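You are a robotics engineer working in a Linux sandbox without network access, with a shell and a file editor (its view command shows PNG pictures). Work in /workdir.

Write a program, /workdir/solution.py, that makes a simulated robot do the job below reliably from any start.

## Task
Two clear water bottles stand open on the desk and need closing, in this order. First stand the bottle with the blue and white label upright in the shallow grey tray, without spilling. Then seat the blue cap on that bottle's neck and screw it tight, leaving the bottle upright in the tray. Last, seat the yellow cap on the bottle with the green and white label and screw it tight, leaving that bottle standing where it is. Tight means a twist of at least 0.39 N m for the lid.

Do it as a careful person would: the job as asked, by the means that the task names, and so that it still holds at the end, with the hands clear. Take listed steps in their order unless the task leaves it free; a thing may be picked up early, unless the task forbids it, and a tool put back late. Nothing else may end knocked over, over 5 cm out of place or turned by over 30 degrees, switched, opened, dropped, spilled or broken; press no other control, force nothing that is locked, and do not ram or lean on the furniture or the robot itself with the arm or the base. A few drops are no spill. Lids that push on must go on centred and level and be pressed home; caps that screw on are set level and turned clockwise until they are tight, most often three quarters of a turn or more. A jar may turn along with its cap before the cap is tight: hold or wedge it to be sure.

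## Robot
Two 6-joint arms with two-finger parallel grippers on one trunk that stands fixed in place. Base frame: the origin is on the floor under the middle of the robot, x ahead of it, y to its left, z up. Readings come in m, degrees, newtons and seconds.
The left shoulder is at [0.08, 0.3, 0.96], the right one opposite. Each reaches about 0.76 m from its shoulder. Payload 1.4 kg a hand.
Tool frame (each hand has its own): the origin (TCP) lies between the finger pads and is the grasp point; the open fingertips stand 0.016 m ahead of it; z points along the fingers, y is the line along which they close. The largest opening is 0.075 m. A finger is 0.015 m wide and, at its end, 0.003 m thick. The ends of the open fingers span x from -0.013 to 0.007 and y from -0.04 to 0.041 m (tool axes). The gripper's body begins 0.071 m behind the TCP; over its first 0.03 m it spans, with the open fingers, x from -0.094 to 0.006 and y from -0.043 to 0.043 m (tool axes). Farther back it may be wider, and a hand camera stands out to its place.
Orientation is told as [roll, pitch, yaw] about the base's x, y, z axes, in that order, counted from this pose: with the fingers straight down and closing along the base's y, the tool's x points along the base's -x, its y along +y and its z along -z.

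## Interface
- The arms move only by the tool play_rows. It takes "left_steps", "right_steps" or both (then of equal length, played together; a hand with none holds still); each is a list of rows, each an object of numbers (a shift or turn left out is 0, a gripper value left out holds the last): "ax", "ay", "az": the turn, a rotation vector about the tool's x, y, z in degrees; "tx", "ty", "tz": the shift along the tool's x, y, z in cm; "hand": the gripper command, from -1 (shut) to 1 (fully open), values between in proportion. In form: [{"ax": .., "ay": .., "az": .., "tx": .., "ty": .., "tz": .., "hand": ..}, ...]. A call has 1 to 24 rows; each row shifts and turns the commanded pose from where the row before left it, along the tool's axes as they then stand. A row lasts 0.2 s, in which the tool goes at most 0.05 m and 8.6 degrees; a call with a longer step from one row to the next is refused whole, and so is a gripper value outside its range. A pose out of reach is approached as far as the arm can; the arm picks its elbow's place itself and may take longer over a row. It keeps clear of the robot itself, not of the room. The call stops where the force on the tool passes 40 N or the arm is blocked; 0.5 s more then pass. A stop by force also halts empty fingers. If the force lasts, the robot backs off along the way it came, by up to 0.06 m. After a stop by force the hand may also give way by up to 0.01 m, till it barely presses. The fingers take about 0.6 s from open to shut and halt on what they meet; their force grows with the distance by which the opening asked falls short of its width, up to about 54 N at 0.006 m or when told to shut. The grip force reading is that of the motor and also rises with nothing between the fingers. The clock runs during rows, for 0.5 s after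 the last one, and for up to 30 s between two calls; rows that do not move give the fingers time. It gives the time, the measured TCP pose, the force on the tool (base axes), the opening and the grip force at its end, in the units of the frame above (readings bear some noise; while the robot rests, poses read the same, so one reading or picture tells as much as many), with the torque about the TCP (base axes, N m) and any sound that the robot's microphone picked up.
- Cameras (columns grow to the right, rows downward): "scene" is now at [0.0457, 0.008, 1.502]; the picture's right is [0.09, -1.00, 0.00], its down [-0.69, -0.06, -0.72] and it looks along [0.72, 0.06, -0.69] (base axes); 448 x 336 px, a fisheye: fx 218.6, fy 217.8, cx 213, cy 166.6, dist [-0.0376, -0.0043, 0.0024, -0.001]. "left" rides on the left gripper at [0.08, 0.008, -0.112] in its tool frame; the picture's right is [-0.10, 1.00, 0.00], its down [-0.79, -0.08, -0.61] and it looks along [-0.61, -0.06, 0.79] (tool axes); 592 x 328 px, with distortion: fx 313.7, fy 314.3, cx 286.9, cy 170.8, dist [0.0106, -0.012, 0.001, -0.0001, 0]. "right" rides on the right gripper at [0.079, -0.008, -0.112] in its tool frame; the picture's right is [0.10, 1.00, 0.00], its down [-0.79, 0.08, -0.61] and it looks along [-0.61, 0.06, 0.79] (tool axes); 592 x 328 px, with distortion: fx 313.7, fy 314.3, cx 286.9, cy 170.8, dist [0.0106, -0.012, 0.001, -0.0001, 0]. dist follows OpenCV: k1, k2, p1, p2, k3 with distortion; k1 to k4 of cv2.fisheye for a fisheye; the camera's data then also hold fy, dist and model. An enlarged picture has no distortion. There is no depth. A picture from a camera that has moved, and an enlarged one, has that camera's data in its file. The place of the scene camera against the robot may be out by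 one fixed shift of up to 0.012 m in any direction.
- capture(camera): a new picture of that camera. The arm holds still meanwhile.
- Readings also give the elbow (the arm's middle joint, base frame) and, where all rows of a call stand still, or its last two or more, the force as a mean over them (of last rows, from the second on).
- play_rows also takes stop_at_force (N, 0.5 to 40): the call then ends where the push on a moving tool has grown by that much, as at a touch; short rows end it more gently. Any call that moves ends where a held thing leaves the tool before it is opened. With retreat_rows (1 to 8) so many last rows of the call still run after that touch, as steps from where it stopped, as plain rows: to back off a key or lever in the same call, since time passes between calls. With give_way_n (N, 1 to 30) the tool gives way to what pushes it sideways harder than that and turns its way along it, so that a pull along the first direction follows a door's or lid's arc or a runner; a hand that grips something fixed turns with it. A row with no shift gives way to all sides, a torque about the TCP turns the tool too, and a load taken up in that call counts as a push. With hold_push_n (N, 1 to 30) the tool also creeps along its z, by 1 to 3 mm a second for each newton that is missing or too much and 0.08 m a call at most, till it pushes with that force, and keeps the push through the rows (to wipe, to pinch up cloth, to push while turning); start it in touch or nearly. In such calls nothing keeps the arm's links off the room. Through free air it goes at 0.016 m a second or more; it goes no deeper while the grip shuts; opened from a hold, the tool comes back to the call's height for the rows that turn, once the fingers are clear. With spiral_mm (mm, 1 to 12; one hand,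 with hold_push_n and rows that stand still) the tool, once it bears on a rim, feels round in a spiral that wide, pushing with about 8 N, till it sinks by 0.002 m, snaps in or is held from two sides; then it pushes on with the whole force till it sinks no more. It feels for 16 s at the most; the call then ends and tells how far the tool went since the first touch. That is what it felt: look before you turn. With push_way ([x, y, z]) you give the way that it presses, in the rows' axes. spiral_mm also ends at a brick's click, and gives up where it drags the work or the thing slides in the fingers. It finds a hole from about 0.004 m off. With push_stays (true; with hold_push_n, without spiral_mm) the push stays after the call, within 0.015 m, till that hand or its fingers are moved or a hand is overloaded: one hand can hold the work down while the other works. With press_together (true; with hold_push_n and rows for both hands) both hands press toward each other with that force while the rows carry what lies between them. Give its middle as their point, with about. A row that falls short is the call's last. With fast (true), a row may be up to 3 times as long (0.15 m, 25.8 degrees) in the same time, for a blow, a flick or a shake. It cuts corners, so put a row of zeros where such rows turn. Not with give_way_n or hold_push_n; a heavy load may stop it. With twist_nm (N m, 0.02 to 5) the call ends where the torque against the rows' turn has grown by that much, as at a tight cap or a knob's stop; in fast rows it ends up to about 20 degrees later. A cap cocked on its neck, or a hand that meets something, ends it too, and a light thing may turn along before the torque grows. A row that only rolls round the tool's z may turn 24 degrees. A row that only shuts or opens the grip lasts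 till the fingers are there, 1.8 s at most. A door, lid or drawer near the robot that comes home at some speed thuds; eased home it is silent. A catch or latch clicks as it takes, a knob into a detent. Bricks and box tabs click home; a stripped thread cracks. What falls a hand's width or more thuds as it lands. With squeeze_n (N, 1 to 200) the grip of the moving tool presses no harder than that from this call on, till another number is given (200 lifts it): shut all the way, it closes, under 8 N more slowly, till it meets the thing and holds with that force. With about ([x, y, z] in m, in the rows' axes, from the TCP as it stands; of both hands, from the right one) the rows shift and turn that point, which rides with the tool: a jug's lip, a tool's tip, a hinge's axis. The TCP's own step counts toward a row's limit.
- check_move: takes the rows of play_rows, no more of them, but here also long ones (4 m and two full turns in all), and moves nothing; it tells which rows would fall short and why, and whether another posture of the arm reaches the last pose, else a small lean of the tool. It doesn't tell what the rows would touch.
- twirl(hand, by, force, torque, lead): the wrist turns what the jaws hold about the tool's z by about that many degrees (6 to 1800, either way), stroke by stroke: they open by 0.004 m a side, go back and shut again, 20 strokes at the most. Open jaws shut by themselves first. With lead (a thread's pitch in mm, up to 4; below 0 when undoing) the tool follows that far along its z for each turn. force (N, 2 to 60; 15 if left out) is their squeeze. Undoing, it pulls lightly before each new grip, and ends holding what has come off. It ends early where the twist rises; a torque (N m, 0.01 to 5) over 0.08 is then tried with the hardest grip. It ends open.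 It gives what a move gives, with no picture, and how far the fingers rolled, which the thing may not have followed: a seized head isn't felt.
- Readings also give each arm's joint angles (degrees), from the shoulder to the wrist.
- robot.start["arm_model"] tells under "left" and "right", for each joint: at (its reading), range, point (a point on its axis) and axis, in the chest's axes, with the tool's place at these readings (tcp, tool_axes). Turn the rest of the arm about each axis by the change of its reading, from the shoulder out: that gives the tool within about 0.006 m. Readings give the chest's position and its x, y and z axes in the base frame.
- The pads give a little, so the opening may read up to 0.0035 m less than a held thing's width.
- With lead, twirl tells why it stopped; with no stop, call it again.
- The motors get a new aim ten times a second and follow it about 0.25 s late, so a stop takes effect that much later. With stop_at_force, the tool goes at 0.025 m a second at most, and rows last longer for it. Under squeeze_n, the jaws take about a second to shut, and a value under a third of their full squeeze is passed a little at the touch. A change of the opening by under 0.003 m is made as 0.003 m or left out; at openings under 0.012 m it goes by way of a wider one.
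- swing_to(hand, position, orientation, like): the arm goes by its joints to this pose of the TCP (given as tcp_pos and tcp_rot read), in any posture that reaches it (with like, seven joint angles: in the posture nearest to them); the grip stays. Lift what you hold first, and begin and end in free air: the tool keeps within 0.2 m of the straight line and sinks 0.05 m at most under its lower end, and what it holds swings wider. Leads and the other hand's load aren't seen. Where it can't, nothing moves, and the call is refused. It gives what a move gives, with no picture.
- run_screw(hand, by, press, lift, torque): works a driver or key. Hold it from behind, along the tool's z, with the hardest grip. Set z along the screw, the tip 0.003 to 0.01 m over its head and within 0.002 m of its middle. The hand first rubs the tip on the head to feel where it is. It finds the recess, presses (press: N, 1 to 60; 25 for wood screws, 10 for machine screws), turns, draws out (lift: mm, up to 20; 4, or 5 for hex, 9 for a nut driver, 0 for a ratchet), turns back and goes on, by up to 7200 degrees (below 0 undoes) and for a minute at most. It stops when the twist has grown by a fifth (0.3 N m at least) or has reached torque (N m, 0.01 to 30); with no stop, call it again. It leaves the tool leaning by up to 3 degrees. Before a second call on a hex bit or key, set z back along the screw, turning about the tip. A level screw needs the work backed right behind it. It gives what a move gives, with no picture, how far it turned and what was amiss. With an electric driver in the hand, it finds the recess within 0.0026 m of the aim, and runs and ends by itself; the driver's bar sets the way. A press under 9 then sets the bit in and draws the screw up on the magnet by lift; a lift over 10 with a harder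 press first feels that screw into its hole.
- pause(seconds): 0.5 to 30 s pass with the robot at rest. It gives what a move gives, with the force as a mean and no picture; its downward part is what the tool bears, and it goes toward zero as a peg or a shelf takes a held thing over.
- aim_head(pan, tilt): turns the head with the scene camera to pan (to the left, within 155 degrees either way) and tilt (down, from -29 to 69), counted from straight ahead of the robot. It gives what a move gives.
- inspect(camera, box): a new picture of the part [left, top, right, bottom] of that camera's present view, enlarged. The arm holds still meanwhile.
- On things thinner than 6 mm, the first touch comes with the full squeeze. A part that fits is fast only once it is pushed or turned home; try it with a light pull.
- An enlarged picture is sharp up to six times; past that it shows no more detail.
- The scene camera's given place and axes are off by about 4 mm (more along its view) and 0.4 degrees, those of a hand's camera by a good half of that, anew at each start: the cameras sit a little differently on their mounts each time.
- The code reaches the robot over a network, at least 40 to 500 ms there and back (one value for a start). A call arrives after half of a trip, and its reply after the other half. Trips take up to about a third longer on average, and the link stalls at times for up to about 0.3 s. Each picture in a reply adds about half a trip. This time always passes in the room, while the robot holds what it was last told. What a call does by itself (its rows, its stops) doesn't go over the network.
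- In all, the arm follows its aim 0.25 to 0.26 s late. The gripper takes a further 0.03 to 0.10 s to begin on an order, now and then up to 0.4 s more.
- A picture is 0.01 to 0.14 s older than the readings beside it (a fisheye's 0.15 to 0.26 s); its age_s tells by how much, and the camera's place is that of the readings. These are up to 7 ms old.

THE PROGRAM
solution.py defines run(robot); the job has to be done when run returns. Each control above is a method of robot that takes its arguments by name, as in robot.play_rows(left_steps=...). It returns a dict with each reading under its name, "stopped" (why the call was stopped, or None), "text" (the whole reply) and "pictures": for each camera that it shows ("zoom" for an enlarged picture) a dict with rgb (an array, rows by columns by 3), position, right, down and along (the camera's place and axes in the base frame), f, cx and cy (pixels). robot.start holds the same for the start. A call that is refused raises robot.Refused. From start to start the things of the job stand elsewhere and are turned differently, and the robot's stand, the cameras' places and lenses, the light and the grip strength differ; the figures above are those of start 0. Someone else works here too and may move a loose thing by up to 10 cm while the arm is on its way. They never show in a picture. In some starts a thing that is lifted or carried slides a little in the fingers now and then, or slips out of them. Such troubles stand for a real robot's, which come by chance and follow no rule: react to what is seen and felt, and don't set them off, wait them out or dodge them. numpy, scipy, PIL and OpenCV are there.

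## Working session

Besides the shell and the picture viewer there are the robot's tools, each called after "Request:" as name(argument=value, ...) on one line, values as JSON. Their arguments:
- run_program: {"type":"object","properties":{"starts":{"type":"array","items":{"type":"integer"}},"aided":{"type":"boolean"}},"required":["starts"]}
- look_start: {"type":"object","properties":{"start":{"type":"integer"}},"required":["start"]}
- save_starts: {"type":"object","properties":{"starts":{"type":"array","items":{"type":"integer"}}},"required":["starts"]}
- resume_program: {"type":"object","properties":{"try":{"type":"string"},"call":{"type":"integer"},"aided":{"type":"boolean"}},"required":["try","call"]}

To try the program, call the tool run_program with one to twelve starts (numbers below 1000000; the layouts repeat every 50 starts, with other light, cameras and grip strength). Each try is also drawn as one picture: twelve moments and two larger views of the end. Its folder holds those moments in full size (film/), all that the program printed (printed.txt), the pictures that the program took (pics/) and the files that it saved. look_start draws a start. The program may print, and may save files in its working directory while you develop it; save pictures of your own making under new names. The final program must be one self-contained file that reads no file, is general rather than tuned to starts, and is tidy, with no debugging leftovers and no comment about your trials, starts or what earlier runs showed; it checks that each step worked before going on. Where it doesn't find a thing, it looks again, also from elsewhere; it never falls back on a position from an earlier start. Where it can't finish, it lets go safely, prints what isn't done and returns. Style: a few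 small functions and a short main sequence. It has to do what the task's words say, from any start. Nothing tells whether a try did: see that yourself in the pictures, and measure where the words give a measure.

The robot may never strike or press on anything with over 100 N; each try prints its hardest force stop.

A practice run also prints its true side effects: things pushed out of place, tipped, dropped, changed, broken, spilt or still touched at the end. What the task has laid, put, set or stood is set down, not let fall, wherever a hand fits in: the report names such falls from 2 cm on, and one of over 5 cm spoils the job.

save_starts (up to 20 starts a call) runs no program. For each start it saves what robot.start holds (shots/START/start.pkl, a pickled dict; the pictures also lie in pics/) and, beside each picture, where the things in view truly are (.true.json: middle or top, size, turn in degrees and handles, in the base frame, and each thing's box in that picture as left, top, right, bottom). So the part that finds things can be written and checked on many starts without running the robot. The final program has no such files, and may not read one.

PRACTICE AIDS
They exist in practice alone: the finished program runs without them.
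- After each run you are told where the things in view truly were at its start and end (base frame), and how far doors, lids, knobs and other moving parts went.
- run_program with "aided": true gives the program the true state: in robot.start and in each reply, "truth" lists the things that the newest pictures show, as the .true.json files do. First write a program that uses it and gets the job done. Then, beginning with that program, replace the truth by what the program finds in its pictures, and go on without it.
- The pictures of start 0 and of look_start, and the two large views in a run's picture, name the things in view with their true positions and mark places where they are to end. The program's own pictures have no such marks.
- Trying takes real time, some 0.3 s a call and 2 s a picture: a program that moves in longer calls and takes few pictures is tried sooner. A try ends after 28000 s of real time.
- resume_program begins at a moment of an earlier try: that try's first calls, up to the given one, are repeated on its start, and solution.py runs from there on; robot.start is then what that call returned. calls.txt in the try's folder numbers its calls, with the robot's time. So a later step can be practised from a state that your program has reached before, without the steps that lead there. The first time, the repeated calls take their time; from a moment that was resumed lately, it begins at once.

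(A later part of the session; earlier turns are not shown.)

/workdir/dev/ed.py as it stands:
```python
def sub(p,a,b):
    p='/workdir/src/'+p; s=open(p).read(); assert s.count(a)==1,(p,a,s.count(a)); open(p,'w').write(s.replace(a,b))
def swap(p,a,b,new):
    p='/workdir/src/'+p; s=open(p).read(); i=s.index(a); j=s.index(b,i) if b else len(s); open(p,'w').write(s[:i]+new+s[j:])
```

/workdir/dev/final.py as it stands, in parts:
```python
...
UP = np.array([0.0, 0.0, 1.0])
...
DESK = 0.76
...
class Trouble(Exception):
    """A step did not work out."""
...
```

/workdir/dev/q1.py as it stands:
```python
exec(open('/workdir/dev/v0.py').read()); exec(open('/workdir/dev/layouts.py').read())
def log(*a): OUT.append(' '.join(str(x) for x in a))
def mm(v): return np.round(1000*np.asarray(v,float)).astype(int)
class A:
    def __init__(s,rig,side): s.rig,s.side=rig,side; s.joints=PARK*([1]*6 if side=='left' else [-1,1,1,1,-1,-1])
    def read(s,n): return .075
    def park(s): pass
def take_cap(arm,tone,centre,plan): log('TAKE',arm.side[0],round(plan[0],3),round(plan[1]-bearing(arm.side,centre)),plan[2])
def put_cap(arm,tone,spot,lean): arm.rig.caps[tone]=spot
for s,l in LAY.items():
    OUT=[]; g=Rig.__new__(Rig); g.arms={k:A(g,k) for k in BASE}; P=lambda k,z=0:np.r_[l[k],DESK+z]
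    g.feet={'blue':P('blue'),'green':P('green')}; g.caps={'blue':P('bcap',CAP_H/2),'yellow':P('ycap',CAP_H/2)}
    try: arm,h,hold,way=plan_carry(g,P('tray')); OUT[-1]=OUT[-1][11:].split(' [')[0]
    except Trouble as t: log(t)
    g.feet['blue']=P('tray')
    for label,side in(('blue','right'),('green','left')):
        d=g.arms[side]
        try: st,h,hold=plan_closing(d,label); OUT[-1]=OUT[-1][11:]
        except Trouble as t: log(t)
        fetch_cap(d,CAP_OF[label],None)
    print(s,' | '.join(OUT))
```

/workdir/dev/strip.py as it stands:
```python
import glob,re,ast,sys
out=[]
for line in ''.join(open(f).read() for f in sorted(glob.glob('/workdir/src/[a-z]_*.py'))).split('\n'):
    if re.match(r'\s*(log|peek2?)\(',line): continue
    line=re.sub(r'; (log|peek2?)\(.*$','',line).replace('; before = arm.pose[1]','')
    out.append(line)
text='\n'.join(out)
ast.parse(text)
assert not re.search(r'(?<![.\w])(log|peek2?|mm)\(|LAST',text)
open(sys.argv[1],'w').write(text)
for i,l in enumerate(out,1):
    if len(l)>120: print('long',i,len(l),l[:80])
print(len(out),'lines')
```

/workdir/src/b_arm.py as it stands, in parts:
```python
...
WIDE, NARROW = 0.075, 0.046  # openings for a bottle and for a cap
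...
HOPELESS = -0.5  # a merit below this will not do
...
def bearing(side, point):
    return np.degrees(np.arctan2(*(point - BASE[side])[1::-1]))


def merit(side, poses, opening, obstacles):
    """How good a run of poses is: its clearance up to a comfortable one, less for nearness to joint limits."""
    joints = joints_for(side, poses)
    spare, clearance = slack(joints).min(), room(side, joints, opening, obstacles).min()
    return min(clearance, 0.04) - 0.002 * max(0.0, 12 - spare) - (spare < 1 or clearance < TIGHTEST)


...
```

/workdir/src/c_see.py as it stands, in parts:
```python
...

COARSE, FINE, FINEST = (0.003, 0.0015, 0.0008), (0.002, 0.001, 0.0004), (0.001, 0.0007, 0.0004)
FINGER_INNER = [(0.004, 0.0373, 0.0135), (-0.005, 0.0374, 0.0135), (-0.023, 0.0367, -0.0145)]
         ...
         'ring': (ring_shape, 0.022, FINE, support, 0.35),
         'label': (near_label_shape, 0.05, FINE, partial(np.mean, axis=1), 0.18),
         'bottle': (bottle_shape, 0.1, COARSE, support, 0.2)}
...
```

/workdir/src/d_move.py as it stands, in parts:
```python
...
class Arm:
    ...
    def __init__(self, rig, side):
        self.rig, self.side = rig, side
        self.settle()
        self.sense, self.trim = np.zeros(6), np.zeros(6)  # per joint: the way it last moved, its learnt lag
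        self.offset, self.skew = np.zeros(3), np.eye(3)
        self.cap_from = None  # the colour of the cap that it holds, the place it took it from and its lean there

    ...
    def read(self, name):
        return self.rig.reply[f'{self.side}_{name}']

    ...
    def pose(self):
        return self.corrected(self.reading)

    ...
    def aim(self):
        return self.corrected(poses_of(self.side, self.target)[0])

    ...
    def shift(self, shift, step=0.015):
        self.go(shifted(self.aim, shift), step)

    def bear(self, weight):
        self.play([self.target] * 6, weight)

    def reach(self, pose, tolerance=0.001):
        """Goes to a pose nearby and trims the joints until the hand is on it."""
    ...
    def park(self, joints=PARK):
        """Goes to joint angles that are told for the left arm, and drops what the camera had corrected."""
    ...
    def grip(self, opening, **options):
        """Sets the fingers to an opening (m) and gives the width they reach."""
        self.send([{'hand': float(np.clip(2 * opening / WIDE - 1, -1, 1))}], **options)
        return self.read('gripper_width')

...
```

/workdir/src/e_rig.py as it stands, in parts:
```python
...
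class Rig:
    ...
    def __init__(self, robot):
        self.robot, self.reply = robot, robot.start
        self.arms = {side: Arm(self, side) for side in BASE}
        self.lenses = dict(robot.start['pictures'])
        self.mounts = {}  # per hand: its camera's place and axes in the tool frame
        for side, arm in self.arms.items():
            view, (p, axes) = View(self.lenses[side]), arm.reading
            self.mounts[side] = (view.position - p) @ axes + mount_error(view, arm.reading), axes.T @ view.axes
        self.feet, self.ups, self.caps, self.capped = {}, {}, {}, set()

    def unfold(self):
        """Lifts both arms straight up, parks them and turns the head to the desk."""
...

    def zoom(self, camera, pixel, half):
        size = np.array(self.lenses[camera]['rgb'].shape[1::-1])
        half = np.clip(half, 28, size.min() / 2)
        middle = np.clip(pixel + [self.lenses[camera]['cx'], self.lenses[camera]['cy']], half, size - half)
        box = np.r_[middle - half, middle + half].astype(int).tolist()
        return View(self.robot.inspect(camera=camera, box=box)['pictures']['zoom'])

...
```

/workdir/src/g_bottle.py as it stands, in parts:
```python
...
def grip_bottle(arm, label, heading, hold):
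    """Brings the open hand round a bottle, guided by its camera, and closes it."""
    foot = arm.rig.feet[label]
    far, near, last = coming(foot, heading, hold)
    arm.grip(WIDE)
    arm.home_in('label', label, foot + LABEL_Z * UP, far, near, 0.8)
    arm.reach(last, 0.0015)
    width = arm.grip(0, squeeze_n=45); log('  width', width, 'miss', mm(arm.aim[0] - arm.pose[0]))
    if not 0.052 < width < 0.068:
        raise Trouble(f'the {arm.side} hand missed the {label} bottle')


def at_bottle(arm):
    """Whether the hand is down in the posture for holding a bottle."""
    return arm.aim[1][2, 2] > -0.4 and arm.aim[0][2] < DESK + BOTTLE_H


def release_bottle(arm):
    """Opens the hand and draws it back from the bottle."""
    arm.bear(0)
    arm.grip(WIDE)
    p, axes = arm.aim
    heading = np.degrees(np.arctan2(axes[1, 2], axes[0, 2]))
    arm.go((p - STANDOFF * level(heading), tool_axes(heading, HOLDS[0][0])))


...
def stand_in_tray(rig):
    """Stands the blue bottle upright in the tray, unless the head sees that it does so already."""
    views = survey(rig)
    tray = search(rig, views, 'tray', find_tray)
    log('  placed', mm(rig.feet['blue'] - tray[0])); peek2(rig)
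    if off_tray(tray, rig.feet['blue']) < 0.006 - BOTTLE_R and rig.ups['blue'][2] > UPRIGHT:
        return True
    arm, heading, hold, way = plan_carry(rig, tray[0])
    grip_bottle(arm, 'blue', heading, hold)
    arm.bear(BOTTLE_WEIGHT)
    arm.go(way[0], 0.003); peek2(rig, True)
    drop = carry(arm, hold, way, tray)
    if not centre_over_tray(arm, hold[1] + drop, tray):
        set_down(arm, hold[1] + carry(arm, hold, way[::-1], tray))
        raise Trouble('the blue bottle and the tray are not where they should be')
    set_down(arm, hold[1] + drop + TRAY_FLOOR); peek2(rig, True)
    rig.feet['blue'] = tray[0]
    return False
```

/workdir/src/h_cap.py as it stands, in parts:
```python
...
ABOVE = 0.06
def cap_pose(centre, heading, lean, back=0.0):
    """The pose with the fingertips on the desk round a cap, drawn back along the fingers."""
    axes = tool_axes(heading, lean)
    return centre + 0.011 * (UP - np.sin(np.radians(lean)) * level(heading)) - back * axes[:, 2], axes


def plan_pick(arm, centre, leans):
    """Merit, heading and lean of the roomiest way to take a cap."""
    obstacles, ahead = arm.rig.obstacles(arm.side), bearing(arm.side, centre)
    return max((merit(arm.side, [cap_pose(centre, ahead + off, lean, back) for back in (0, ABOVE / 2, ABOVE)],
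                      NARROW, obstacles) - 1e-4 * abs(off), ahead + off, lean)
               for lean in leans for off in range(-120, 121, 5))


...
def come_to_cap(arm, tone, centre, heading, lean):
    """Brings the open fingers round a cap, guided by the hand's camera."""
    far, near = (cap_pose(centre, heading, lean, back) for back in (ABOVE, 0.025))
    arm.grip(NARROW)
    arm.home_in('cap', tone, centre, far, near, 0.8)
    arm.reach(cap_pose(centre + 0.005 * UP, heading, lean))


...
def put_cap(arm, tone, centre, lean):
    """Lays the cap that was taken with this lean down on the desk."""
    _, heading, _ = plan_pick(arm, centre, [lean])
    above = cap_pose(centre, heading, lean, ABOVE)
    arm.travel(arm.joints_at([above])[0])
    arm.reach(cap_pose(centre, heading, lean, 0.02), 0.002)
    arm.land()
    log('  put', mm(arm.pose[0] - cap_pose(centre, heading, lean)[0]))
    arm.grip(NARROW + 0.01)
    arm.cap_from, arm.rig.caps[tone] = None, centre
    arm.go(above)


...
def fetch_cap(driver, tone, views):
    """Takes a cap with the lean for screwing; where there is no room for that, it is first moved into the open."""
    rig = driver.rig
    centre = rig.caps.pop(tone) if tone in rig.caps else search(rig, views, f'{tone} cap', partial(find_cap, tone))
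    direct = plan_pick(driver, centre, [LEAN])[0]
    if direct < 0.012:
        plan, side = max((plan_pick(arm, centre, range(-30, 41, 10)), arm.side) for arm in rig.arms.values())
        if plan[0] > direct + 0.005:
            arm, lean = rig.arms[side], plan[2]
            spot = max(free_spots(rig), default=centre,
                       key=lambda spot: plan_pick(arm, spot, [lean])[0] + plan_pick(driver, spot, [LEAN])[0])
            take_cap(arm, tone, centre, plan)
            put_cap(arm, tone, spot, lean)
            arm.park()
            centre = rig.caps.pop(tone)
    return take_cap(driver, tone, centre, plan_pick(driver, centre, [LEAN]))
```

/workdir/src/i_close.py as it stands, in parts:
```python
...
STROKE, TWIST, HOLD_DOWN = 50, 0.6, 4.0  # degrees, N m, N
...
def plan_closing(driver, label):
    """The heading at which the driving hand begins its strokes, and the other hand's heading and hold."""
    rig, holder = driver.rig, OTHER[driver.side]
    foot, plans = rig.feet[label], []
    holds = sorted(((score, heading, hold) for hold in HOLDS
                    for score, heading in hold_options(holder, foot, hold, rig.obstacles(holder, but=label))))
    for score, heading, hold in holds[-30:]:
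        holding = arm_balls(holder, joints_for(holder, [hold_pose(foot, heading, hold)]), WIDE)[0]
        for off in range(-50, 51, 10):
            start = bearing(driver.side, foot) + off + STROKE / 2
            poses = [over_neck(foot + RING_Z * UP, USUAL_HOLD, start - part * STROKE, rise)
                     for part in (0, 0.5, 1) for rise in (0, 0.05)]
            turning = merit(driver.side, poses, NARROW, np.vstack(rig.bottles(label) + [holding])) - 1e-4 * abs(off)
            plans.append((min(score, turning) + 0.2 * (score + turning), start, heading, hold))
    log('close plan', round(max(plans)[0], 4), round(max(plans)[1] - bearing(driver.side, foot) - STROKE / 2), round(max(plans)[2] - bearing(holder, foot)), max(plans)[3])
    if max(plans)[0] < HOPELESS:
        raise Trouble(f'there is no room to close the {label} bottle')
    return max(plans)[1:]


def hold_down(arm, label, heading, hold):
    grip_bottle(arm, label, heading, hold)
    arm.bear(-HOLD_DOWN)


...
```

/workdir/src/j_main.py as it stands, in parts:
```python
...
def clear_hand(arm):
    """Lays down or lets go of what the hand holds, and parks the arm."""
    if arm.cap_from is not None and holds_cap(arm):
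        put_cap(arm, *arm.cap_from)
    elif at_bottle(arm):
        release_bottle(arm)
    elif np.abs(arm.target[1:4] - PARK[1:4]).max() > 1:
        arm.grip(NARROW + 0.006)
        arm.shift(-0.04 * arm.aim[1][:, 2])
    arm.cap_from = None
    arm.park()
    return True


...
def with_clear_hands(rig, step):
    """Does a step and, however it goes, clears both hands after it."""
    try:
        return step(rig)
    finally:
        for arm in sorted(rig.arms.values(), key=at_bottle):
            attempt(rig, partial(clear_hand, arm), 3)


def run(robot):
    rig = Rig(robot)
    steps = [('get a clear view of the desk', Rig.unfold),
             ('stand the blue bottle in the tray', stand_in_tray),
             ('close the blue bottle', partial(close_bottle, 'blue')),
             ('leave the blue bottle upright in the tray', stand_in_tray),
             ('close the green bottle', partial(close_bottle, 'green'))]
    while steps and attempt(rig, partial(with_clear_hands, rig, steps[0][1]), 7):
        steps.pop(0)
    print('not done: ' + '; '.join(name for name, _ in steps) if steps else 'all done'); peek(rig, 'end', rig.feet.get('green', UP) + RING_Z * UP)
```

```bash
cd /workdir && python3 - <<'EOF'
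exec(open('/workdir/dev/ed.py').read())
sub('c_see.py',"COARSE, FINE, FINEST = (0.003, 0.0015, 0.0008), (0.002, 0.001, 0.0004), (0.001, 0.0007, 0.0004)",
 "COARSE, MEDIUM = (0.003, 0.0015, 0.0008), (0.002, 0.0012, 0.0008)  # how far off an edge the three rounds of a fit look\nFINE, FINEST = (0.002, 0.001, 0.0004), (0.001, 0.0007, 0.0004)")
sub('c_see.py',"0.05, FINE, partial(np.mean, axis=1), 0.18)","0.05, MEDIUM, partial(np.mean, axis=1), 0.27)")
# what the fingers are round
sub('d_move.py','''        self.cap_from = None  #''','''        self.around = None  # what its fingers are round: 'bottle' or 'cap'
        self.cap_from = None  #''')
sub('g_bottle.py','''    arm.reach(last, 0.0015)
''','''    arm.around = 'bottle'
    arm.reach(last, 0.0015)
''')
swap('g_bottle.py','def at_bottle','def release_bottle','')
sub('g_bottle.py','''    arm.grip(WIDE)
    p, axes = arm.aim
''','''    arm.grip(WIDE)
    arm.around, (p, axes) = None, arm.aim
''')
sub('g_bottle.py','''    arm.grip(WIDE)
    arm.bear(0)
''','''    arm.grip(WIDE)
    arm.bear(0)
    arm.rig.feet['blue'] = np.r_[arm.pose[0][:2], DESK]
''')
sub('g_bottle.py',"    rig.feet['blue'] = tray[0]\n","")
sub('h_cap.py','''    arm.reach(cap_pose(centre + 0.005 * UP''','''    arm.around = 'cap'
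    arm.reach(cap_pose(centre + 0.005 * UP''')
sub('h_cap.py',"    arm.cap_from, arm.rig.caps[tone] = None, centre\n","    arm.around, arm.cap_from, arm.rig.caps[tone] = None, None, centre\n")
swap('j_main.py','    elif at_bottle(arm):','    arm.park()','''    elif arm.around == 'bottle':
        release_bottle(arm)
    elif arm.around == 'cap':
        arm.grip(NARROW + 0.006)
        arm.around = arm.cap_from = None
        arm.shift(-0.04 * arm.aim[1][:, 2])
''')
sub('j_main.py',"key=at_bottle)","key=lambda arm: arm.around == 'bottle')")
# other plans after setbacks
sub('e_rig.py','''        self.feet, self.ups, self.caps, self.capped = {}, {}, {}, set()
''','''        self.feet, self.ups, self.caps, self.capped = {}, {}, {}, set()
        self.setbacks = 0  # of the present step
''')
sub('e_rig.py','''    def zoom(''','''    def choose(self, plans):
        """The plan with the best merit or, after setbacks, some other that is nearly as good."""
        plans = sorted(plans, key=lambda plan: -plan[0])
        least = min(plans[0][0], max(plans[0][0] - 0.005 * self.setbacks, 0.012))
        return plans[int(0.618 * self.setbacks % 1 * sum(plan[0] >= least for plan in plans))]

    def zoom(''')
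EOF
grep -n "at_bottle" src/*.py; cat src/j_main.py | head -32
```

```text
# ---------------------------------------------------------------- the job

def clear_hand(arm):
    """Lays down or lets go of what the hand holds, and parks the arm."""
    if arm.cap_from is not None and holds_cap(arm):
        put_cap(arm, *arm.cap_from)
    elif arm.around == 'bottle':
        release_bottle(arm)
    elif arm.around == 'cap':
        arm.grip(NARROW + 0.006)
        arm.around = arm.cap_from = None
        arm.shift(-0.04 * arm.aim[1][:, 2])
    arm.park()
    return True


def attempt(rig, action, tries):
    """Does an action until it reports success, and says whether it did."""
    for _ in range(tries):
        try:
            if action():
                return True
        except (Trouble, rig.robot.Refused) as trouble:
            print('trouble:', trouble); log('TROUBLE', trouble)
    return False


def with_clear_hands(rig, step):
    """Does a step and, however it goes, clears both hands after it."""
    try:
```

```bash
cd /workdir && python3 - <<'EOF'
exec(open('/workdir/dev/ed.py').read())
sub('h_cap.py','''    return max((merit(arm.side, [cap_pose(centre, ahead + off, lean, back) for back in (0, ABOVE / 2, ABOVE)],
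                      NARROW, obstacles) - 1e-4 * abs(off), ahead + off, lean)
               for lean in leans for off in range(-120, 121, 5))
''','''    plans = [(merit(arm.side, [cap_pose(centre, ahead + off, lean, back) for back in (0, ABOVE / 2, ABOVE)],
                    NARROW, obstacles) - 1e-4 * abs(off), ahead + off, lean)
             for lean in leans for off in range(-120, 121, 5)]
    return arm.rig.choose(plans)
''')
sub('h_cap.py','"""Merit, heading and lean of the roomiest way to take a cap."""','"""Merit, heading and lean of a roomy way to take a cap."""')
swap('i_close.py',"    log('close plan'",'def hold_down','''    score, start, heading, hold = rig.choose(plans)
    log('close plan', round(score, 4), round(start - bearing(driver.side, foot) - STROKE / 2), round(heading - bearing(holder, foot)), hold)
    if score < HOPELESS:
        raise Trouble(f'there is no room to close the {label} bottle')
    return start, heading, hold


''')
sub('j_main.py','''    finally:
''','''    finally:
        rig.setbacks += 1
''')
sub('j_main.py','''        steps.pop(0)
''','''        steps, rig.setbacks = steps[1:], 0
''')
sub('e_rig.py',"self.setbacks = 0  # of the present step","self.setbacks = 0  # tries that the present step has taken")
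EOF
sed -i "s/g=Rig.__new__(Rig);/g=Rig.__new__(Rig); g.setbacks=int(sys.argv[1]) if len(sys.argv)==2 else 0;/" dev/q1.py; python3 dev/q1.py 0 | head -12;  python3 dev/q1.py 1 | head -12; python3 dev/q1.py 3 | head -12; ./mk.sh dev/s11.py; python3 dev/strip.py /tmp/f.py
```

```text
0 0.0458 left 45.0 (75, 0.1) | 0.0427 0 0 (90, 0.13) | TAKE r 0.025 45 35 | 0.0425 0 5 (90, 0.13) | TAKE l -0.004 50 35
1 0.0467 right 45.0 (75, 0.1) | 0.0425 0 10 (90, 0.13) | TAKE r 0.03 90 35 | 0.0398 0 -15 (85, 0.12) | TAKE l 0.04 0 35
2 0.045 right 60.0 (75, 0.1) | 0.0427 0 5 (90, 0.13) | TAKE r 0.025 50 35 | 0.0316 0 5 (90, 0.13) | TAKE l 0.04 0 35
3 0.0467 right 45.0 (75, 0.1) | 0.0427 0 0 (90, 0.13) | TAKE r 0.025 45 35 | 0.0426 0 5 (90, 0.13) | TAKE l 0.034 60 35
4 0.0466 left 45.0 (75, 0.1) | 0.0428 0 0 (90, 0.13) | TAKE r 0.026 40 35 | 0.0346 -10 0 (90, 0.13) | TAKE l 0.012 -110 -30 | TAKE l 0.04 0 35
5 0.0216 right 60.0 (75, 0.1) | 0.0425 0 10 (90, 0.13) | TAKE r 0.03 90 35 | 0.0403 -10 -30 (90, 0.13) | TAKE l 0.04 0 35
6 0.0438 right 45.0 (75, 0.1) | 0.0436 0 -5 (90, 0.13) | TAKE r 0.027 90 35 | 0.0426 10 20 (90, 0.13) | TAKE l 0.018 -90 35
7 0.0467 right 45.00000000000001 (75, 0.1) | 0.0404 0 0 (85, 0.12) | TAKE r 0.032 85 35 | 0.0426 0 5 (90, 0.13) | TAKE l 0.015 -95 -30 | TAKE l 0.04 0 35
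8 0.0467 right 44.99999999999999 (75, 0.1) | 0.0404 0 0 (85, 0.12) | TAKE r 0.032 85 35 | 0.0427 0 0 (90, 0.13) | TAKE l 0.019 55 0 | TAKE l 0.04 0 35
9 0.0466 right 45.0 (75, 0.1) | 0.0439 0 -5 (90, 0.13) | TAKE r 0.031 90 35 | 0.0413 0 -20 (90, 0.13) | TAKE l 0.04 0 35
10 0.0467 right 45.0 (75, 0.1) | 0.0411 10 20 (90, 0.13) | TAKE r 0.032 85 35 | 0.0401 0 -15 (85, 0.12) | TAKE l 0.04 0 35
11 0.0461 right 49.99999999999999 (75, 0.1) | 0.0424 0 15 (90, 0.13) | TAKE r 0.032 85 35 | 0.0401 0 -15 (85, 0.12) | TAKE l 0.04 0 35
0 0.0458 left 45.0 (75, 0.1) | 0.0391 10 -5 (85, 0.12) | TAKE r 0.022 50 35 | 0.0397 -20 -10 (90, 0.13) | TAKE l -0.004 50 35
1 0.0467 right 45.0 (75, 0.1) | 0.0398 30 20 (90, 0.13) | TAKE r 0.025 45 35 | 0.0363 -30 -15 (85, 0.12) | TAKE l 0.038 25 35
2 0.045 right 60.0 (75, 0.1) | 0.0391 10 -5 (85, 0.12) | TAKE r 0.022 60 35 | 0.029 0 -5 (85, 0.12) | TAKE l 0.038 -25 35
3 0.0467 right 45.0 (75, 0.1) | 0.039 10 -10 (85, 0.12) | TAKE r 0.023 55 35 | 0.039 -10 10 (85, 0.12) | TAKE l 0.033 70 35
4 0.0466 left 45.0 (75, 0.1) | 0.039 10 -10 (85, 0.12) | TAKE r 0.023 60 35 | 0.0306 -20 0 (85, 0.12) | TAKE l 0.012 -110 -30 | TAKE l 0.037 -30 35
5 0.0216 right 60.0 (75, 0.1) | 0.0398 30 20 (90, 0.13) | TAKE r 0.025 45 35 | 0.0373 -20 -30 (85, 0.12) | TAKE l 0.037 -30 35
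6 0.0438 right 45.0 (75, 0.1) | 0.0397 30 5 (90, 0.13) | TAKE r 0.023 40 35 | 0.0388 -10 15 (85, 0.12) | TAKE l 0.015 -85 35
7 0.0467 right 45.00000000000001 (75, 0.1) | 0.0379 20 5 (85, 0.12) | TAKE r 0.03 80 35 | 0.0396 -20 -15 (90, 0.13) | TAKE l 0.013 -100 -30 | TAKE l 0.038 -25 35
8 0.0467 right 44.99999999999999 (75, 0.1) | 0.0379 20 5 (85, 0.12) | TAKE r 0.03 80 35 | 0.0389 -10 15 (85, 0.12) | TAKE l 0.015 -45 0 | TAKE l 0.038 25 35
9 0.0466 right 45.0 (75, 0.1) | 0.0402 -20 -5 (90, 0.13) | TAKE r 0.03 85 35 | 0.0378 -20 -5 (85, 0.12) | TAKE l 0.037 15 35
10 0.0467 right 45.0 (75, 0.1) | 0.0386 10 25 (85, 0.12) | TAKE r 0.03 80 35 | 0.0371 -20 -20 (90, 0.13) | TAKE l 0.037 -30 35
11 0.0461 right 49.99999999999999 (75, 0.1) | 0.0396 30 25 (90, 0.13) | TAKE r 0.03 80 35 | 0.0374 -20 -30 (85, 0.12) | TAKE l 0.037 30 35
0 0.0458 left 45.0 (75, 0.1) | 0.0313 -10 -5 (85, 0.12) | TAKE r 0.015 20 35 | 0.0304 -10 5 (80, 0.11) | TAKE l -0.004 50 35
1 0.0467 right 45.0 (75, 0.1) | 0.0299 20 30 (80, 0.11) | TAKE r 0.02 25 35 | 0.0281 -30 10 (80, 0.11) | TAKE l 0.032 -85 35
2 0.045 right 60.0 (75, 0.1) | 0.0292 30 -5 (80, 0.11) | TAKE r 0.015 25 35 | 0.0188 -10 -15 (85, 0.12) | TAKE l 0.034 -65 35
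3 0.0467 right 45.0 (75, 0.1) | 0.0294 30 -20 (80, 0.11) | TAKE r 0.016 20 35 | 0.0299 20 25 (80, 0.11) | TAKE l 0.021 40 35
4 0.0466 left 45.0 (75, 0.1) | 0.0292 30 -20 (80, 0.11) | TAKE r 0.019 75 35 | 0.0271 -10 -5 (85, 0.12) | TAKE l 0.012 -110 -30 | TAKE l 0.029 25 35
5 0.0216 right 60.0 (75, 0.1) | 0.0299 20 30 (80, 0.11) | TAKE r 0.02 25 35 | 0.0288 -30 -20 (80, 0.11) | TAKE l 0.032 -80 35
6 0.0438 right 45.0 (75, 0.1) | 0.0301 20 15 (80, 0.11) | TAKE r 0.019 95 35 | 0.0292 30 10 (80, 0.11) | TAKE l 0.012 -80 35
7 0.0467 right 45.00000000000001 (75, 0.1) | 0.0291 -30 -15 (80, 0.11) | TAKE r 0.023 55 35 | 0.03 -20 0 (80, 0.11) | TAKE l 0.013 -90 -30 | TAKE l 0.029 25 35
8 0.0467 right 44.99999999999999 (75, 0.1) | 0.0291 -30 -15 (80, 0.11) | TAKE r 0.023 55 35 | 0.029 20 15 (80, 0.11) | TAKE l 0.012 75 -10 | TAKE l 0.032 80 35
9 0.0466 right 45.0 (75, 0.1) | 0.0307 -20 0 (80, 0.11) | TAKE r 0.02 25 35 | 0.0296 -40 -25 (85, 0.12) | TAKE l 0.032 -85 35
10 0.0467 right 45.0 (75, 0.1) | 0.0288 30 30 (80, 0.11) | TAKE r 0.023 55 35 | 0.0287 -30 -20 (80, 0.11) | TAKE l 0.032 -80 35
11 0.0461 right 49.99999999999999 (75, 0.1) | 0.0288 30 15 (80, 0.11) | TAKE r 0.023 55 35 | 0.0283 -30 -40 (80, 0.11) | TAKE l 0.032 -75 35
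1183 lines
```

Request:
run_program(starts=[100,110,150,160,161,222,200,152])

```text
start 100: the program ran to its end; ended at 454 s after 320 calls; force stops 0; side effects: none; picture: runs/042_start100/film.png
truly, at the start (base frame, m): water bottle middle [0.607, 0.088, 0.866], turned -7.0 degrees; grey battery tray top [0.53, -0.16, 0.763], turned 0.0 degrees; water bottle middle [0.53, 0.276, 0.866], turned -46.0 degrees; grey battery tray middle [0.53, -0.16, 0.766], turned 0.0 degrees; lid middle [0.63, -0.24, 0.766], turned -90.0 degrees; green practice board middle [0.745, -0.085, 0.774], turned -90.0 degrees; steel board holder middle [0.745, -0.085, 0.767], turned -90.0 degrees; soldering iron middle [0.811, -0.205, 0.799], turned -90.0 degrees; soldering iron rest middle [0.81, -0.19, 0.783], turned -90.0 degrees; top desk drawer middle [0.635, -0.569, 0.618], slid to 0.0 (shut 0.0, open 0.36)
truly, at the end (base frame, m): water bottle middle [0.535, -0.169, 0.87], turned -30.0 degrees; grey battery tray top [0.531, -0.164, 0.763], turned -1.0 degrees; water bottle middle [0.526, 0.278, 0.866], turned -37.0 degrees; lid middle [0.526, 0.278, 0.97], turned -23.0 degrees; lid middle [0.535, -0.169, 0.974], turned -28.0 degrees; grey battery tray middle [0.531, -0.164, 0.766], turned -1.0 degrees
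truly, parts that move: top desk drawer slides from 0 (shut) to 360 (open) mm: 0 at the start, 0 to 0 on the way, 0 at the end; test button slides from 0 (shut) to 2 (open) mm: -0 at the start, -0 to -0 on the way, -0 at the end; tester contact spring slides from 0 (shut) to 2 (open) mm: -0 at the start, -0 to -0 on the way, -0 at the end; yellow bell button slides from 0 (shut) to 2 (open) mm: -0 at the start, -0 to -0 on the way, -0 at the end; yellow propeller turns from 0 (shut) to 360 (open) degrees: -0 at the start, -0 to -0 on the way, -0 at the end; servo dial turns from 0 (shut) to 180 (open) degrees: 0 at the start, 0 to 0 on the way, 0 at the end; motor switch slides from 0 (shut) to 12 (open) mm: 0 at the start, 0 to 0 on the way, 0 at the end; board power switch slides from 0 (shut) to 12 (open) mm: 0 at the start, 0 to 0 on the way, 0 at the end
all done

start 110: the program ran to its end; ended at 498 s after 287 calls; force stops 0; side effects: none; picture: runs/042_start110/film.png
truly, at the start (base frame, m): water bottle middle [0.528, 0.018, 0.866], turned -109.0 degrees; grey battery tray top [0.43, -0.11, 0.763], turned 0.0 degrees; water bottle middle [0.409, 0.076, 0.866], turned 144.0 degrees; lid middle [0.53, 0.28, 0.766], turned -90.0 degrees; lid middle [0.53, -0.19, 0.766], turned -90.0 degrees; grey battery tray middle [0.43, -0.11, 0.766], turned 0.0 degrees; test button middle [0.676, 0.138, 0.78], slid to -0.0 (shut 0.0, open 0.002); soldering iron middle [0.711, -0.155, 0.799], turned -90.0 degrees; yellow battery tester middle [0.695, 0.155, 0.774], turned -94.0 degrees; empty white reel middle [0.585, -0.595, 0.772], turned -70.0 degrees; soldering iron rest middle [0.71, -0.14, 0.783], turned -90.0 degrees; top desk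 drawer middle [0.535, -0.519, 0.618], slid to 0.0 (shut 0.0, open 0.36); experiment board middle [0.75, 0.36, 0.78], turned -87.0 degrees; transistor bag middle [0.657, 0.55, 0.765]; green practice board middle [0.645, -0.035, 0.774], turned -90.0 degrees; steel board holder middle [0.645, -0.035, 0.767], turned -90.0 degrees
truly, at the end (base frame, m): water bottle middle [0.434, -0.12, 0.87], turned -130.0 degrees; water bottle middle [0.404, 0.083, 0.866], turned 150.0 degrees; lid middle [0.434, -0.12, 0.974], turned -47.0 degrees; lid middle [0.404, 0.083, 0.97], turned -6.0 degrees; grey battery tray middle [0.432, -0.116, 0.766], turned -1.0 degrees
truly, parts that move: test button slides from 0 (shut) to 2 (open) mm: -0 at the start, -0 to -0 on the way, -0 at the end; top desk drawer slides from 0 (shut) to 360 (open) mm: 0 at the start, 0 to 0 on the way, 0 at the end; yellow bell button slides from 0 (shut) to 2 (open) mm: -0 at the start, -0 to -0 on the way, -0 at the end; yellow propeller turns from 0 (shut) to 360 (open) degrees: -0 at the start, -0 to -0 on the way, -0 at the end; tester contact spring slides from 0 (shut) to 2 (open) mm: -0 at the start, -0 to -0 on the way, -0 at the end; servo dial turns from 0 (shut) to 180 (open) degrees: 0 at the start, 0 to 0 on the way, 0 at the end; first bay contact spring slides from 0 (shut) to 2 (open) mm: -0 at the start, -0 to -0 on the way, -0 at the end; second bay contact spring slides from 0 (shut) to 2 (open) mm: -0 at the start, -0 to -0 on the way, -0 at the end
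all done

start 150: the program ran to its end; ended at 640 s after 370 calls; force stops 0; side effects: none; picture: runs/042_start150/film.png
truly, at the start (base frame, m): water bottle middle [0.607, 0.088, 0.866], turned -7.0 degrees; grey battery tray top [0.53, -0.16, 0.763], turned 0.0 degrees; water bottle middle [0.53, 0.276, 0.866], turned -46.0 degrees; grey battery tray middle [0.53, -0.16, 0.766], turned 0.0 degrees; lid middle [0.63, -0.24, 0.766], turned -90.0 degrees; lid middle [0.63, 0.23, 0.766], turned -90.0 degrees; green practice board middle [0.745, -0.085, 0.774], turned -90.0 degrees; steel board holder middle [0.745, -0.085, 0.767], turned -90.0 degrees; soldering iron middle [0.811, -0.205, 0.799], turned -90.0 degrees; soldering iron rest middle [0.81, -0.19, 0.783], turned -90.0 degrees; top desk drawer middle [0.635, -0.569, 0.618], slid to 0.0 (shut 0.0, open 0.36)
truly, at the end (base frame, m): water bottle middle [0.537, -0.165, 0.87], turned -105.0 degrees; grey battery tray top [0.533, -0.163, 0.763], turned 0.0 degrees; water bottle middle [0.526, 0.277, 0.866], turned -49.0 degrees; lid middle [0.526, 0.277, 0.97], turned -30.0 degrees; lid middle [0.537, -0.165, 0.974], turned -10.0 degrees; grey battery tray middle [0.533, -0.163, 0.766], turned 0.0 degrees
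truly, parts that move: top desk drawer slides from 0 (shut) to 360 (open) mm: 0 at the start, 0 to 0 on the way, 0 at the end; test button slides from 0 (shut) to 2 (open) mm: -0 at the start, -0 to -0 on the way, -0 at the end; first bay contact spring slides from 0 (shut) to 2 (open) mm: -0 at the start, -0 to -0 on the way, -0 at the end; second bay contact spring slides from 0 (shut) to 2 (open) mm: -0 at the start, -0 to -0 on the way, -0 at the end; yellow bell button slides from 0 (shut) to 2 (open) mm: -0 at the start, -0 to -0 on the way, -0 at the end; servo dial turns from 0 (shut) to 180 (open) degrees: 0 at the start, 0 to 0 on the way, 0 at the end; motor switch slides from 0 (shut) to 12 (open) mm: 0 at the start, 0 to 0 on the way, 0 at the end; yellow propeller turns from 0 (shut) to 360 (open) degrees: -0 at the start, -0 to -0 on the way, -0 at the end
trouble: the left arm was stopped in row 5 (left hand): the arm was blocked
all done

start 160: the program ran to its end; ended at 418 s after 271 calls; force stops 0; side effects: none; picture: runs/042_start160/film.png
truly, at the start (base frame, m): water bottle middle [0.528, 0.018, 0.866], turned -109.0 degrees; grey battery tray top [0.43, -0.11, 0.763], turned 0.0 degrees; water bottle middle [0.409, 0.076, 0.866], turned 144.0 degrees; lid middle [0.53, 0.28, 0.766], turned -90.0 degrees; grey battery tray middle [0.43, -0.11, 0.766], turned 0.0 degrees; test button middle [0.676, 0.138, 0.78], slid to -0.0 (shut 0.0, open 0.002); soldering iron middle [0.711, -0.155, 0.799], turned -90.0 degrees; yellow battery tester middle [0.695, 0.155, 0.774], turned -94.0 degrees; empty white reel middle [0.585, -0.595, 0.772], turned -70.0 degrees; top desk drawer middle [0.535, -0.519, 0.618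], slid to 0.0 (shut 0.0, open 0.36); soldering iron rest middle [0.71, -0.14, 0.783], turned -90.0 degrees; experiment board middle [0.75, 0.36, 0.78], turned -87.0 degrees; transistor bag middle [0.657, 0.55, 0.765]; green practice board middle [0.645, -0.035, 0.774], turned -90.0 degrees; steel board holder middle [0.645, -0.035, 0.767], turned -90.0 degrees; kitchen scale middle [0.76, -0.47, 0.769], turned -90.0 degrees
truly, at the end (base frame, m): water bottle middle [0.432, -0.117, 0.87], turned -135.0 degrees; water bottle middle [0.405, 0.084, 0.866], turned 153.0 degrees; lid middle [0.432, -0.117, 0.974], turned -58.0 degrees; lid middle [0.405, 0.084, 0.97], turned -10.0 degrees; grey battery tray middle [0.433, -0.112, 0.766], turned -1.0 degrees
truly, parts that move: test button slides from 0 (shut) to 2 (open) mm: -0 at the start, -0 to -0 on the way, -0 at the end; top desk drawer slides from 0 (shut) to 360 (open) mm: 0 at the start, 0 to 0 on the way, 0 at the end; yellow bell button slides from 0 (shut) to 2 (open) mm: -0 at the start, -0 to -0 on the way, -0 at the end; yellow propeller turns from 0 (shut) to 360 (open) degrees: -0 at the start, -0 to -0 on the way, -0 at the end; tester contact spring slides from 0 (shut) to 2 (open) mm: -0 at the start, -0 to -0 on the way, -0 at the end; servo dial turns from 0 (shut) to 180 (open) degrees: 0 at the start, 0 to 0 on the way, 0 at the end; second bay contact spring slides from 0 (shut) to 2 (open) mm: -0 at the start, -0 to -0 on the way, -0 at the end; first bay contact spring slides from 0 (shut) to 2 (open) mm: -0 at the start, -0 to -0 on the way, -0 at the end
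all done

start 161: the program ran to its end; ended at 538 s after 307 calls; force stops 0; side effects: none; picture: runs/042_start161/film.png
truly, at the start (base frame, m): water bottle middle [0.481, -0.023, 0.866], turned -4.0 degrees; grey battery tray top [0.43, -0.11, 0.763], turned 0.0 degrees; water bottle middle [0.433, 0.071, 0.866], turned -39.0 degrees; lid middle [0.53, 0.28, 0.766], turned -90.0 degrees; lid middle [0.53, -0.19, 0.766], turned -90.0 degrees; grey battery tray middle [0.43, -0.11, 0.766], turned 0.0 degrees; test button middle [0.676, 0.138, 0.78], slid to -0.0 (shut 0.0, open 0.002); soldering iron middle [0.711, -0.155, 0.799], turned -90.0 degrees; yellow battery tester middle [0.695, 0.155, 0.774], turned -94.0 degrees; empty white reel middle [0.585, -0.595, 0.772], turned -70.0 degrees; soldering iron rest middle [0.71, -0.14, 0.783], turned -90.0 degrees; top desk drawer middle [0.535, -0.519, 0.618], slid to 0.0 (shut 0.0, open 0.36); experiment board middle [0.75, 0.36, 0.78], turned -87.0 degrees; transistor bag middle [0.657, 0.55, 0.765]; green practice board middle [0.645, -0.035, 0.774], turned -90.0 degrees; steel board holder middle [0.645, -0.035, 0.767], turned -90.0 degrees
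truly, at the end (base frame, m): water bottle middle [0.438, -0.121, 0.87], turned -22.0 degrees; grey battery tray top [0.434, -0.118, 0.763], turned -2.0 degrees; water bottle middle [0.427, 0.081, 0.866], turned -34.0 degrees; lid middle [0.438, -0.121, 0.974], turned -58.0 degrees; lid middle [0.427, 0.081, 0.97], turned -13.0 degrees; grey battery tray middle [0.434, -0.118, 0.766], turned -2.0 degrees
truly, parts that move: test button slides from 0 (shut) to 2 (open) mm: -0 at the start, -0 to -0 on the way, -0 at the end; top desk drawer slides from 0 (shut) to 360 (open) mm: 0 at the start, 0 to 0 on the way, 0 at the end; tester contact spring slides from 0 (shut) to 2 (open) mm: -0 at the start, -0 to -0 on the way, -0 at the end; yellow bell button slides from 0 (shut) to 2 (open) mm: -0 at the start, -0 to -0 on the way, -0 at the end; yellow propeller turns from 0 (shut) to 360 (open) degrees: -0 at the start, -0 to -0 on the way, -0 at the end; second bay contact spring slides from 0 (shut) to 2 (open) mm: -0 at the start, -0 to -0 on the way, -0 at the end; first bay contact spring slides from 0 (shut) to 2 (open) mm: -0 at the start, -0 to -0 on the way, -0 at the end; motor switch slides from 0 (shut) to 12 (open) mm: 0 at the start, 0 to 0 on the way, 0 at the end
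trouble: the blue bottle slid in the fingers
all done

start 222: the program ran to its end; ended at 469 s after 287 calls; force stops 0; side effects: none; picture: runs/042_start222/film.png
truly, at the start (base frame, m): water bottle middle [0.593, 0.037, 0.866], turned -162.0 degrees; grey battery tray top [0.48, -0.16, 0.763], turned 0.0 degrees; water bottle middle [0.457, 0.13, 0.866], turned 67.0 degrees; grey battery tray middle [0.48, -0.16, 0.766], turned 0.0 degrees; lid middle [0.58, -0.24, 0.766], turned -90.0 degrees; lid middle [0.58, 0.23, 0.766], turned -90.0 degrees; soldering iron middle [0.761, -0.205, 0.799], turned -90.0 degrees; green practice board middle [0.695, -0.085, 0.774], turned -90.0 degrees; steel board holder middle [0.695, -0.085, 0.767], turned -90.0 degrees; soldering iron rest middle [0.76, -0.19, 0.783], turned -90.0 degrees; test button middle [0.726, 0.088, 0.78], slid to -0.0 (shut 0.0, open 0.002); yellow battery tester middle [0.745, 0.105, 0.774], turned -94.0 degrees; experiment board middle [0.8, 0.31, 0.78], turned -87.0 degrees; top desk drawer middle [0.585, -0.569, 0.618], slid to 0.0 (shut 0.0, open 0.36); empty white reel middle [0.635, -0.645, 0.772], turned -70.0 degrees; kitchen scale tare button middle [0.724, -0.575, 0.779], slid to -0.0 (shut 0.0, open 0.002)
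truly, at the end (base frame, m): water bottle middle [0.48, -0.171, 0.87], turned 178.0 degrees; water bottle middle [0.453, 0.136, 0.866], turned 66.0 degrees; lid middle [0.48, -0.171, 0.974], turned -22.0 degrees; lid middle [0.453, 0.136, 0.97], turned 25.0 degrees; grey battery tray middle [0.481, -0.166, 0.766], turned -1.0 degrees
truly, parts that move: test button slides from 0 (shut) to 2 (open) mm: -0 at the start, -0 to -0 on the way, -0 at the end; top desk drawer slides from 0 (shut) to 360 (open) mm: 0 at the start, 0 to 0 on the way, 0 at the end; kitchen scale tare button slides from 0 (shut) to 2 (open) mm: -0 at the start, -0 to -0 on the way, -0 at the end; tester contact spring slides from 0 (shut) to 2 (open) mm: -0 at the start, -0 to -0 on the way, -0 at the end; yellow bell button slides from 0 (shut) to 2 (open) mm: -0 at the start, -0 to -0 on the way, -0 at the end; yellow propeller turns from 0 (shut) to 360 (open) degrees: -0 at the start, -0 to -0 on the way, -0 at the end; servo dial turns from 0 (shut) to 180 (open) degrees: 0 at the start, 0 to 0 on the way, 0 at the end; servo arm turns from 0 (shut) to 180 (open) degrees: 0 at the start, 0 to 0 on the way, 0 at the end
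all done

start 200: the program ran to its end; ended at 485 s after 296 calls; force stops 0; side effects: none; picture: runs/042_start200/film.png
truly, at the start (base frame, m): water bottle middle [0.607, 0.088, 0.866], turned -7.0 degrees; grey battery tray top [0.53, -0.16, 0.763], turned 0.0 degrees; water bottle middle [0.53, 0.276, 0.866], turned -46.0 degrees; grey battery tray middle [0.53, -0.16, 0.766], turned 0.0 degrees; lid middle [0.63, -0.24, 0.766], turned -90.0 degrees; lid middle [0.63, 0.23, 0.766], turned -90.0 degrees; green practice board middle [0.745, -0.085, 0.774], turned -90.0 degrees; steel board holder middle [0.745, -0.085, 0.767], turned -90.0 degrees; soldering iron middle [0.811, -0.205, 0.799], turned -90.0 degrees; soldering iron rest middle [0.81, -0.19, 0.783], turned -90.0 degrees; top desk drawer middle [0.635, -0.569, 0.618], slid to 0.0 (shut 0.0, open 0.36)
truly, at the end (base frame, m): water bottle middle [0.54, -0.172, 0.87], turned -120.0 degrees; grey battery tray top [0.534, -0.167, 0.763], turned 0.0 degrees; water bottle middle [0.525, 0.276, 0.866], turned -48.0 degrees; lid middle [0.525, 0.276, 0.97], turned -25.0 degrees; lid middle [0.54, -0.172, 0.974], turned -11.0 degrees; grey battery tray middle [0.534, -0.167, 0.766], turned 0.0 degrees
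truly, parts that move: top desk drawer slides from 0 (shut) to 360 (open) mm: 0 at the start, 0 to 0 on the way, 0 at the end; test button slides from 0 (shut) to 2 (open) mm: -0 at the start, -0 to -0 on the way, -0 at the end; first bay contact spring slides from 0 (shut) to 2 (open) mm: -0 at the start, -0 to -0 on the way, -0 at the end; second bay contact spring slides from 0 (shut) to 2 (open) mm: -0 at the start, -0 to -0 on the way, -0 at the end; yellow bell button slides from 0 (shut) to 2 (open) mm: -0 at the start, -0 to -0 on the way, -0 at the end; servo dial turns from 0 (shut) to 180 (open) degrees: 0 at the start, 0 to 0 on the way, 0 at the end; motor switch slides from 0 (shut) to 12 (open) mm: 0 at the start, 0 to 0 on the way, 0 at the end; yellow propeller turns from 0 (shut) to 360 (open) degrees: -0 at the start, -0 to -0 on the way, -0 at the end
all done

start 152: the program ran to its end; ended at 525 s after 309 calls; force stops 0; side effects: none; picture: runs/042_start152/film.png
truly, at the start (base frame, m): water bottle middle [0.576, -0.053, 0.866], turned -98.0 degrees; grey battery tray top [0.48, -0.21, 0.763], turned 0.0 degrees; water bottle middle [0.523, 0.037, 0.866], turned 158.0 degrees; grey battery tray middle [0.48, -0.21, 0.766], turned 0.0 degrees; lid middle [0.58, -0.29, 0.766], turned -90.0 degrees; lid middle [0.58, 0.18, 0.766], turned -90.0 degrees; green practice board middle [0.695, -0.135, 0.774], turned -90.0 degrees; steel board holder middle [0.695, -0.135, 0.767], turned -90.0 degrees; transistor bag middle [0.707, 0.45, 0.765]; soldering iron middle [0.761, -0.255, 0.799], turned -90.0 degrees; yellow bell button middle [0.752, 0.223, 0.779], slid to -0.0 (shut 0.0, open 0.002); soldering iron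 rest middle [0.76, -0.24, 0.783], turned -90.0 degrees; experiment board middle [0.8, 0.26, 0.78], turned -87.0 degrees; yellow battery tester middle [0.745, 0.055, 0.774], turned -94.0 degrees
truly, at the end (base frame, m): water bottle middle [0.48, -0.214, 0.87], turned -127.0 degrees; water bottle middle [0.523, 0.039, 0.866], turned 148.0 degrees; lid middle [0.48, -0.214, 0.974], turned -26.0 degrees; grey battery tray middle [0.481, -0.209, 0.766], turned 0.0 degrees; lid middle [0.523, 0.039, 0.97], turned -6.0 degrees
truly, parts that move: yellow bell button slides from 0 (shut) to 2 (open) mm: -0 at the start, -0 to -0 on the way, -0 at the end; test button slides from 0 (shut) to 2 (open) mm: -0 at the start, -0 to -0 on the way, -0 at the end; tester contact spring slides from 0 (shut) to 2 (open) mm: -0 at the start, -0 to -0 on the way, -0 at the end; yellow propeller turns from 0 (shut) to 360 (open) degrees: -0 at the start, -0 to -0 on the way, -0 at the end; servo dial turns from 0 (shut) to 180 (open) degrees: 0 at the start, 0 to 0 on the way, 0 at the end; top desk drawer slides from 0 (shut) to 360 (open) mm: 0 at the start, 0 to 0 on the way, 0 at the end; kitchen scale tare button slides from 0 (shut) to 2 (open) mm: -0 at the start, -0 to -0 on the way, -0 at the end; second bay contact spring slides from 0 (shut) to 2 (open) mm: -0 at the start, -0 to -0 on the way, -0 at the end
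all done
```

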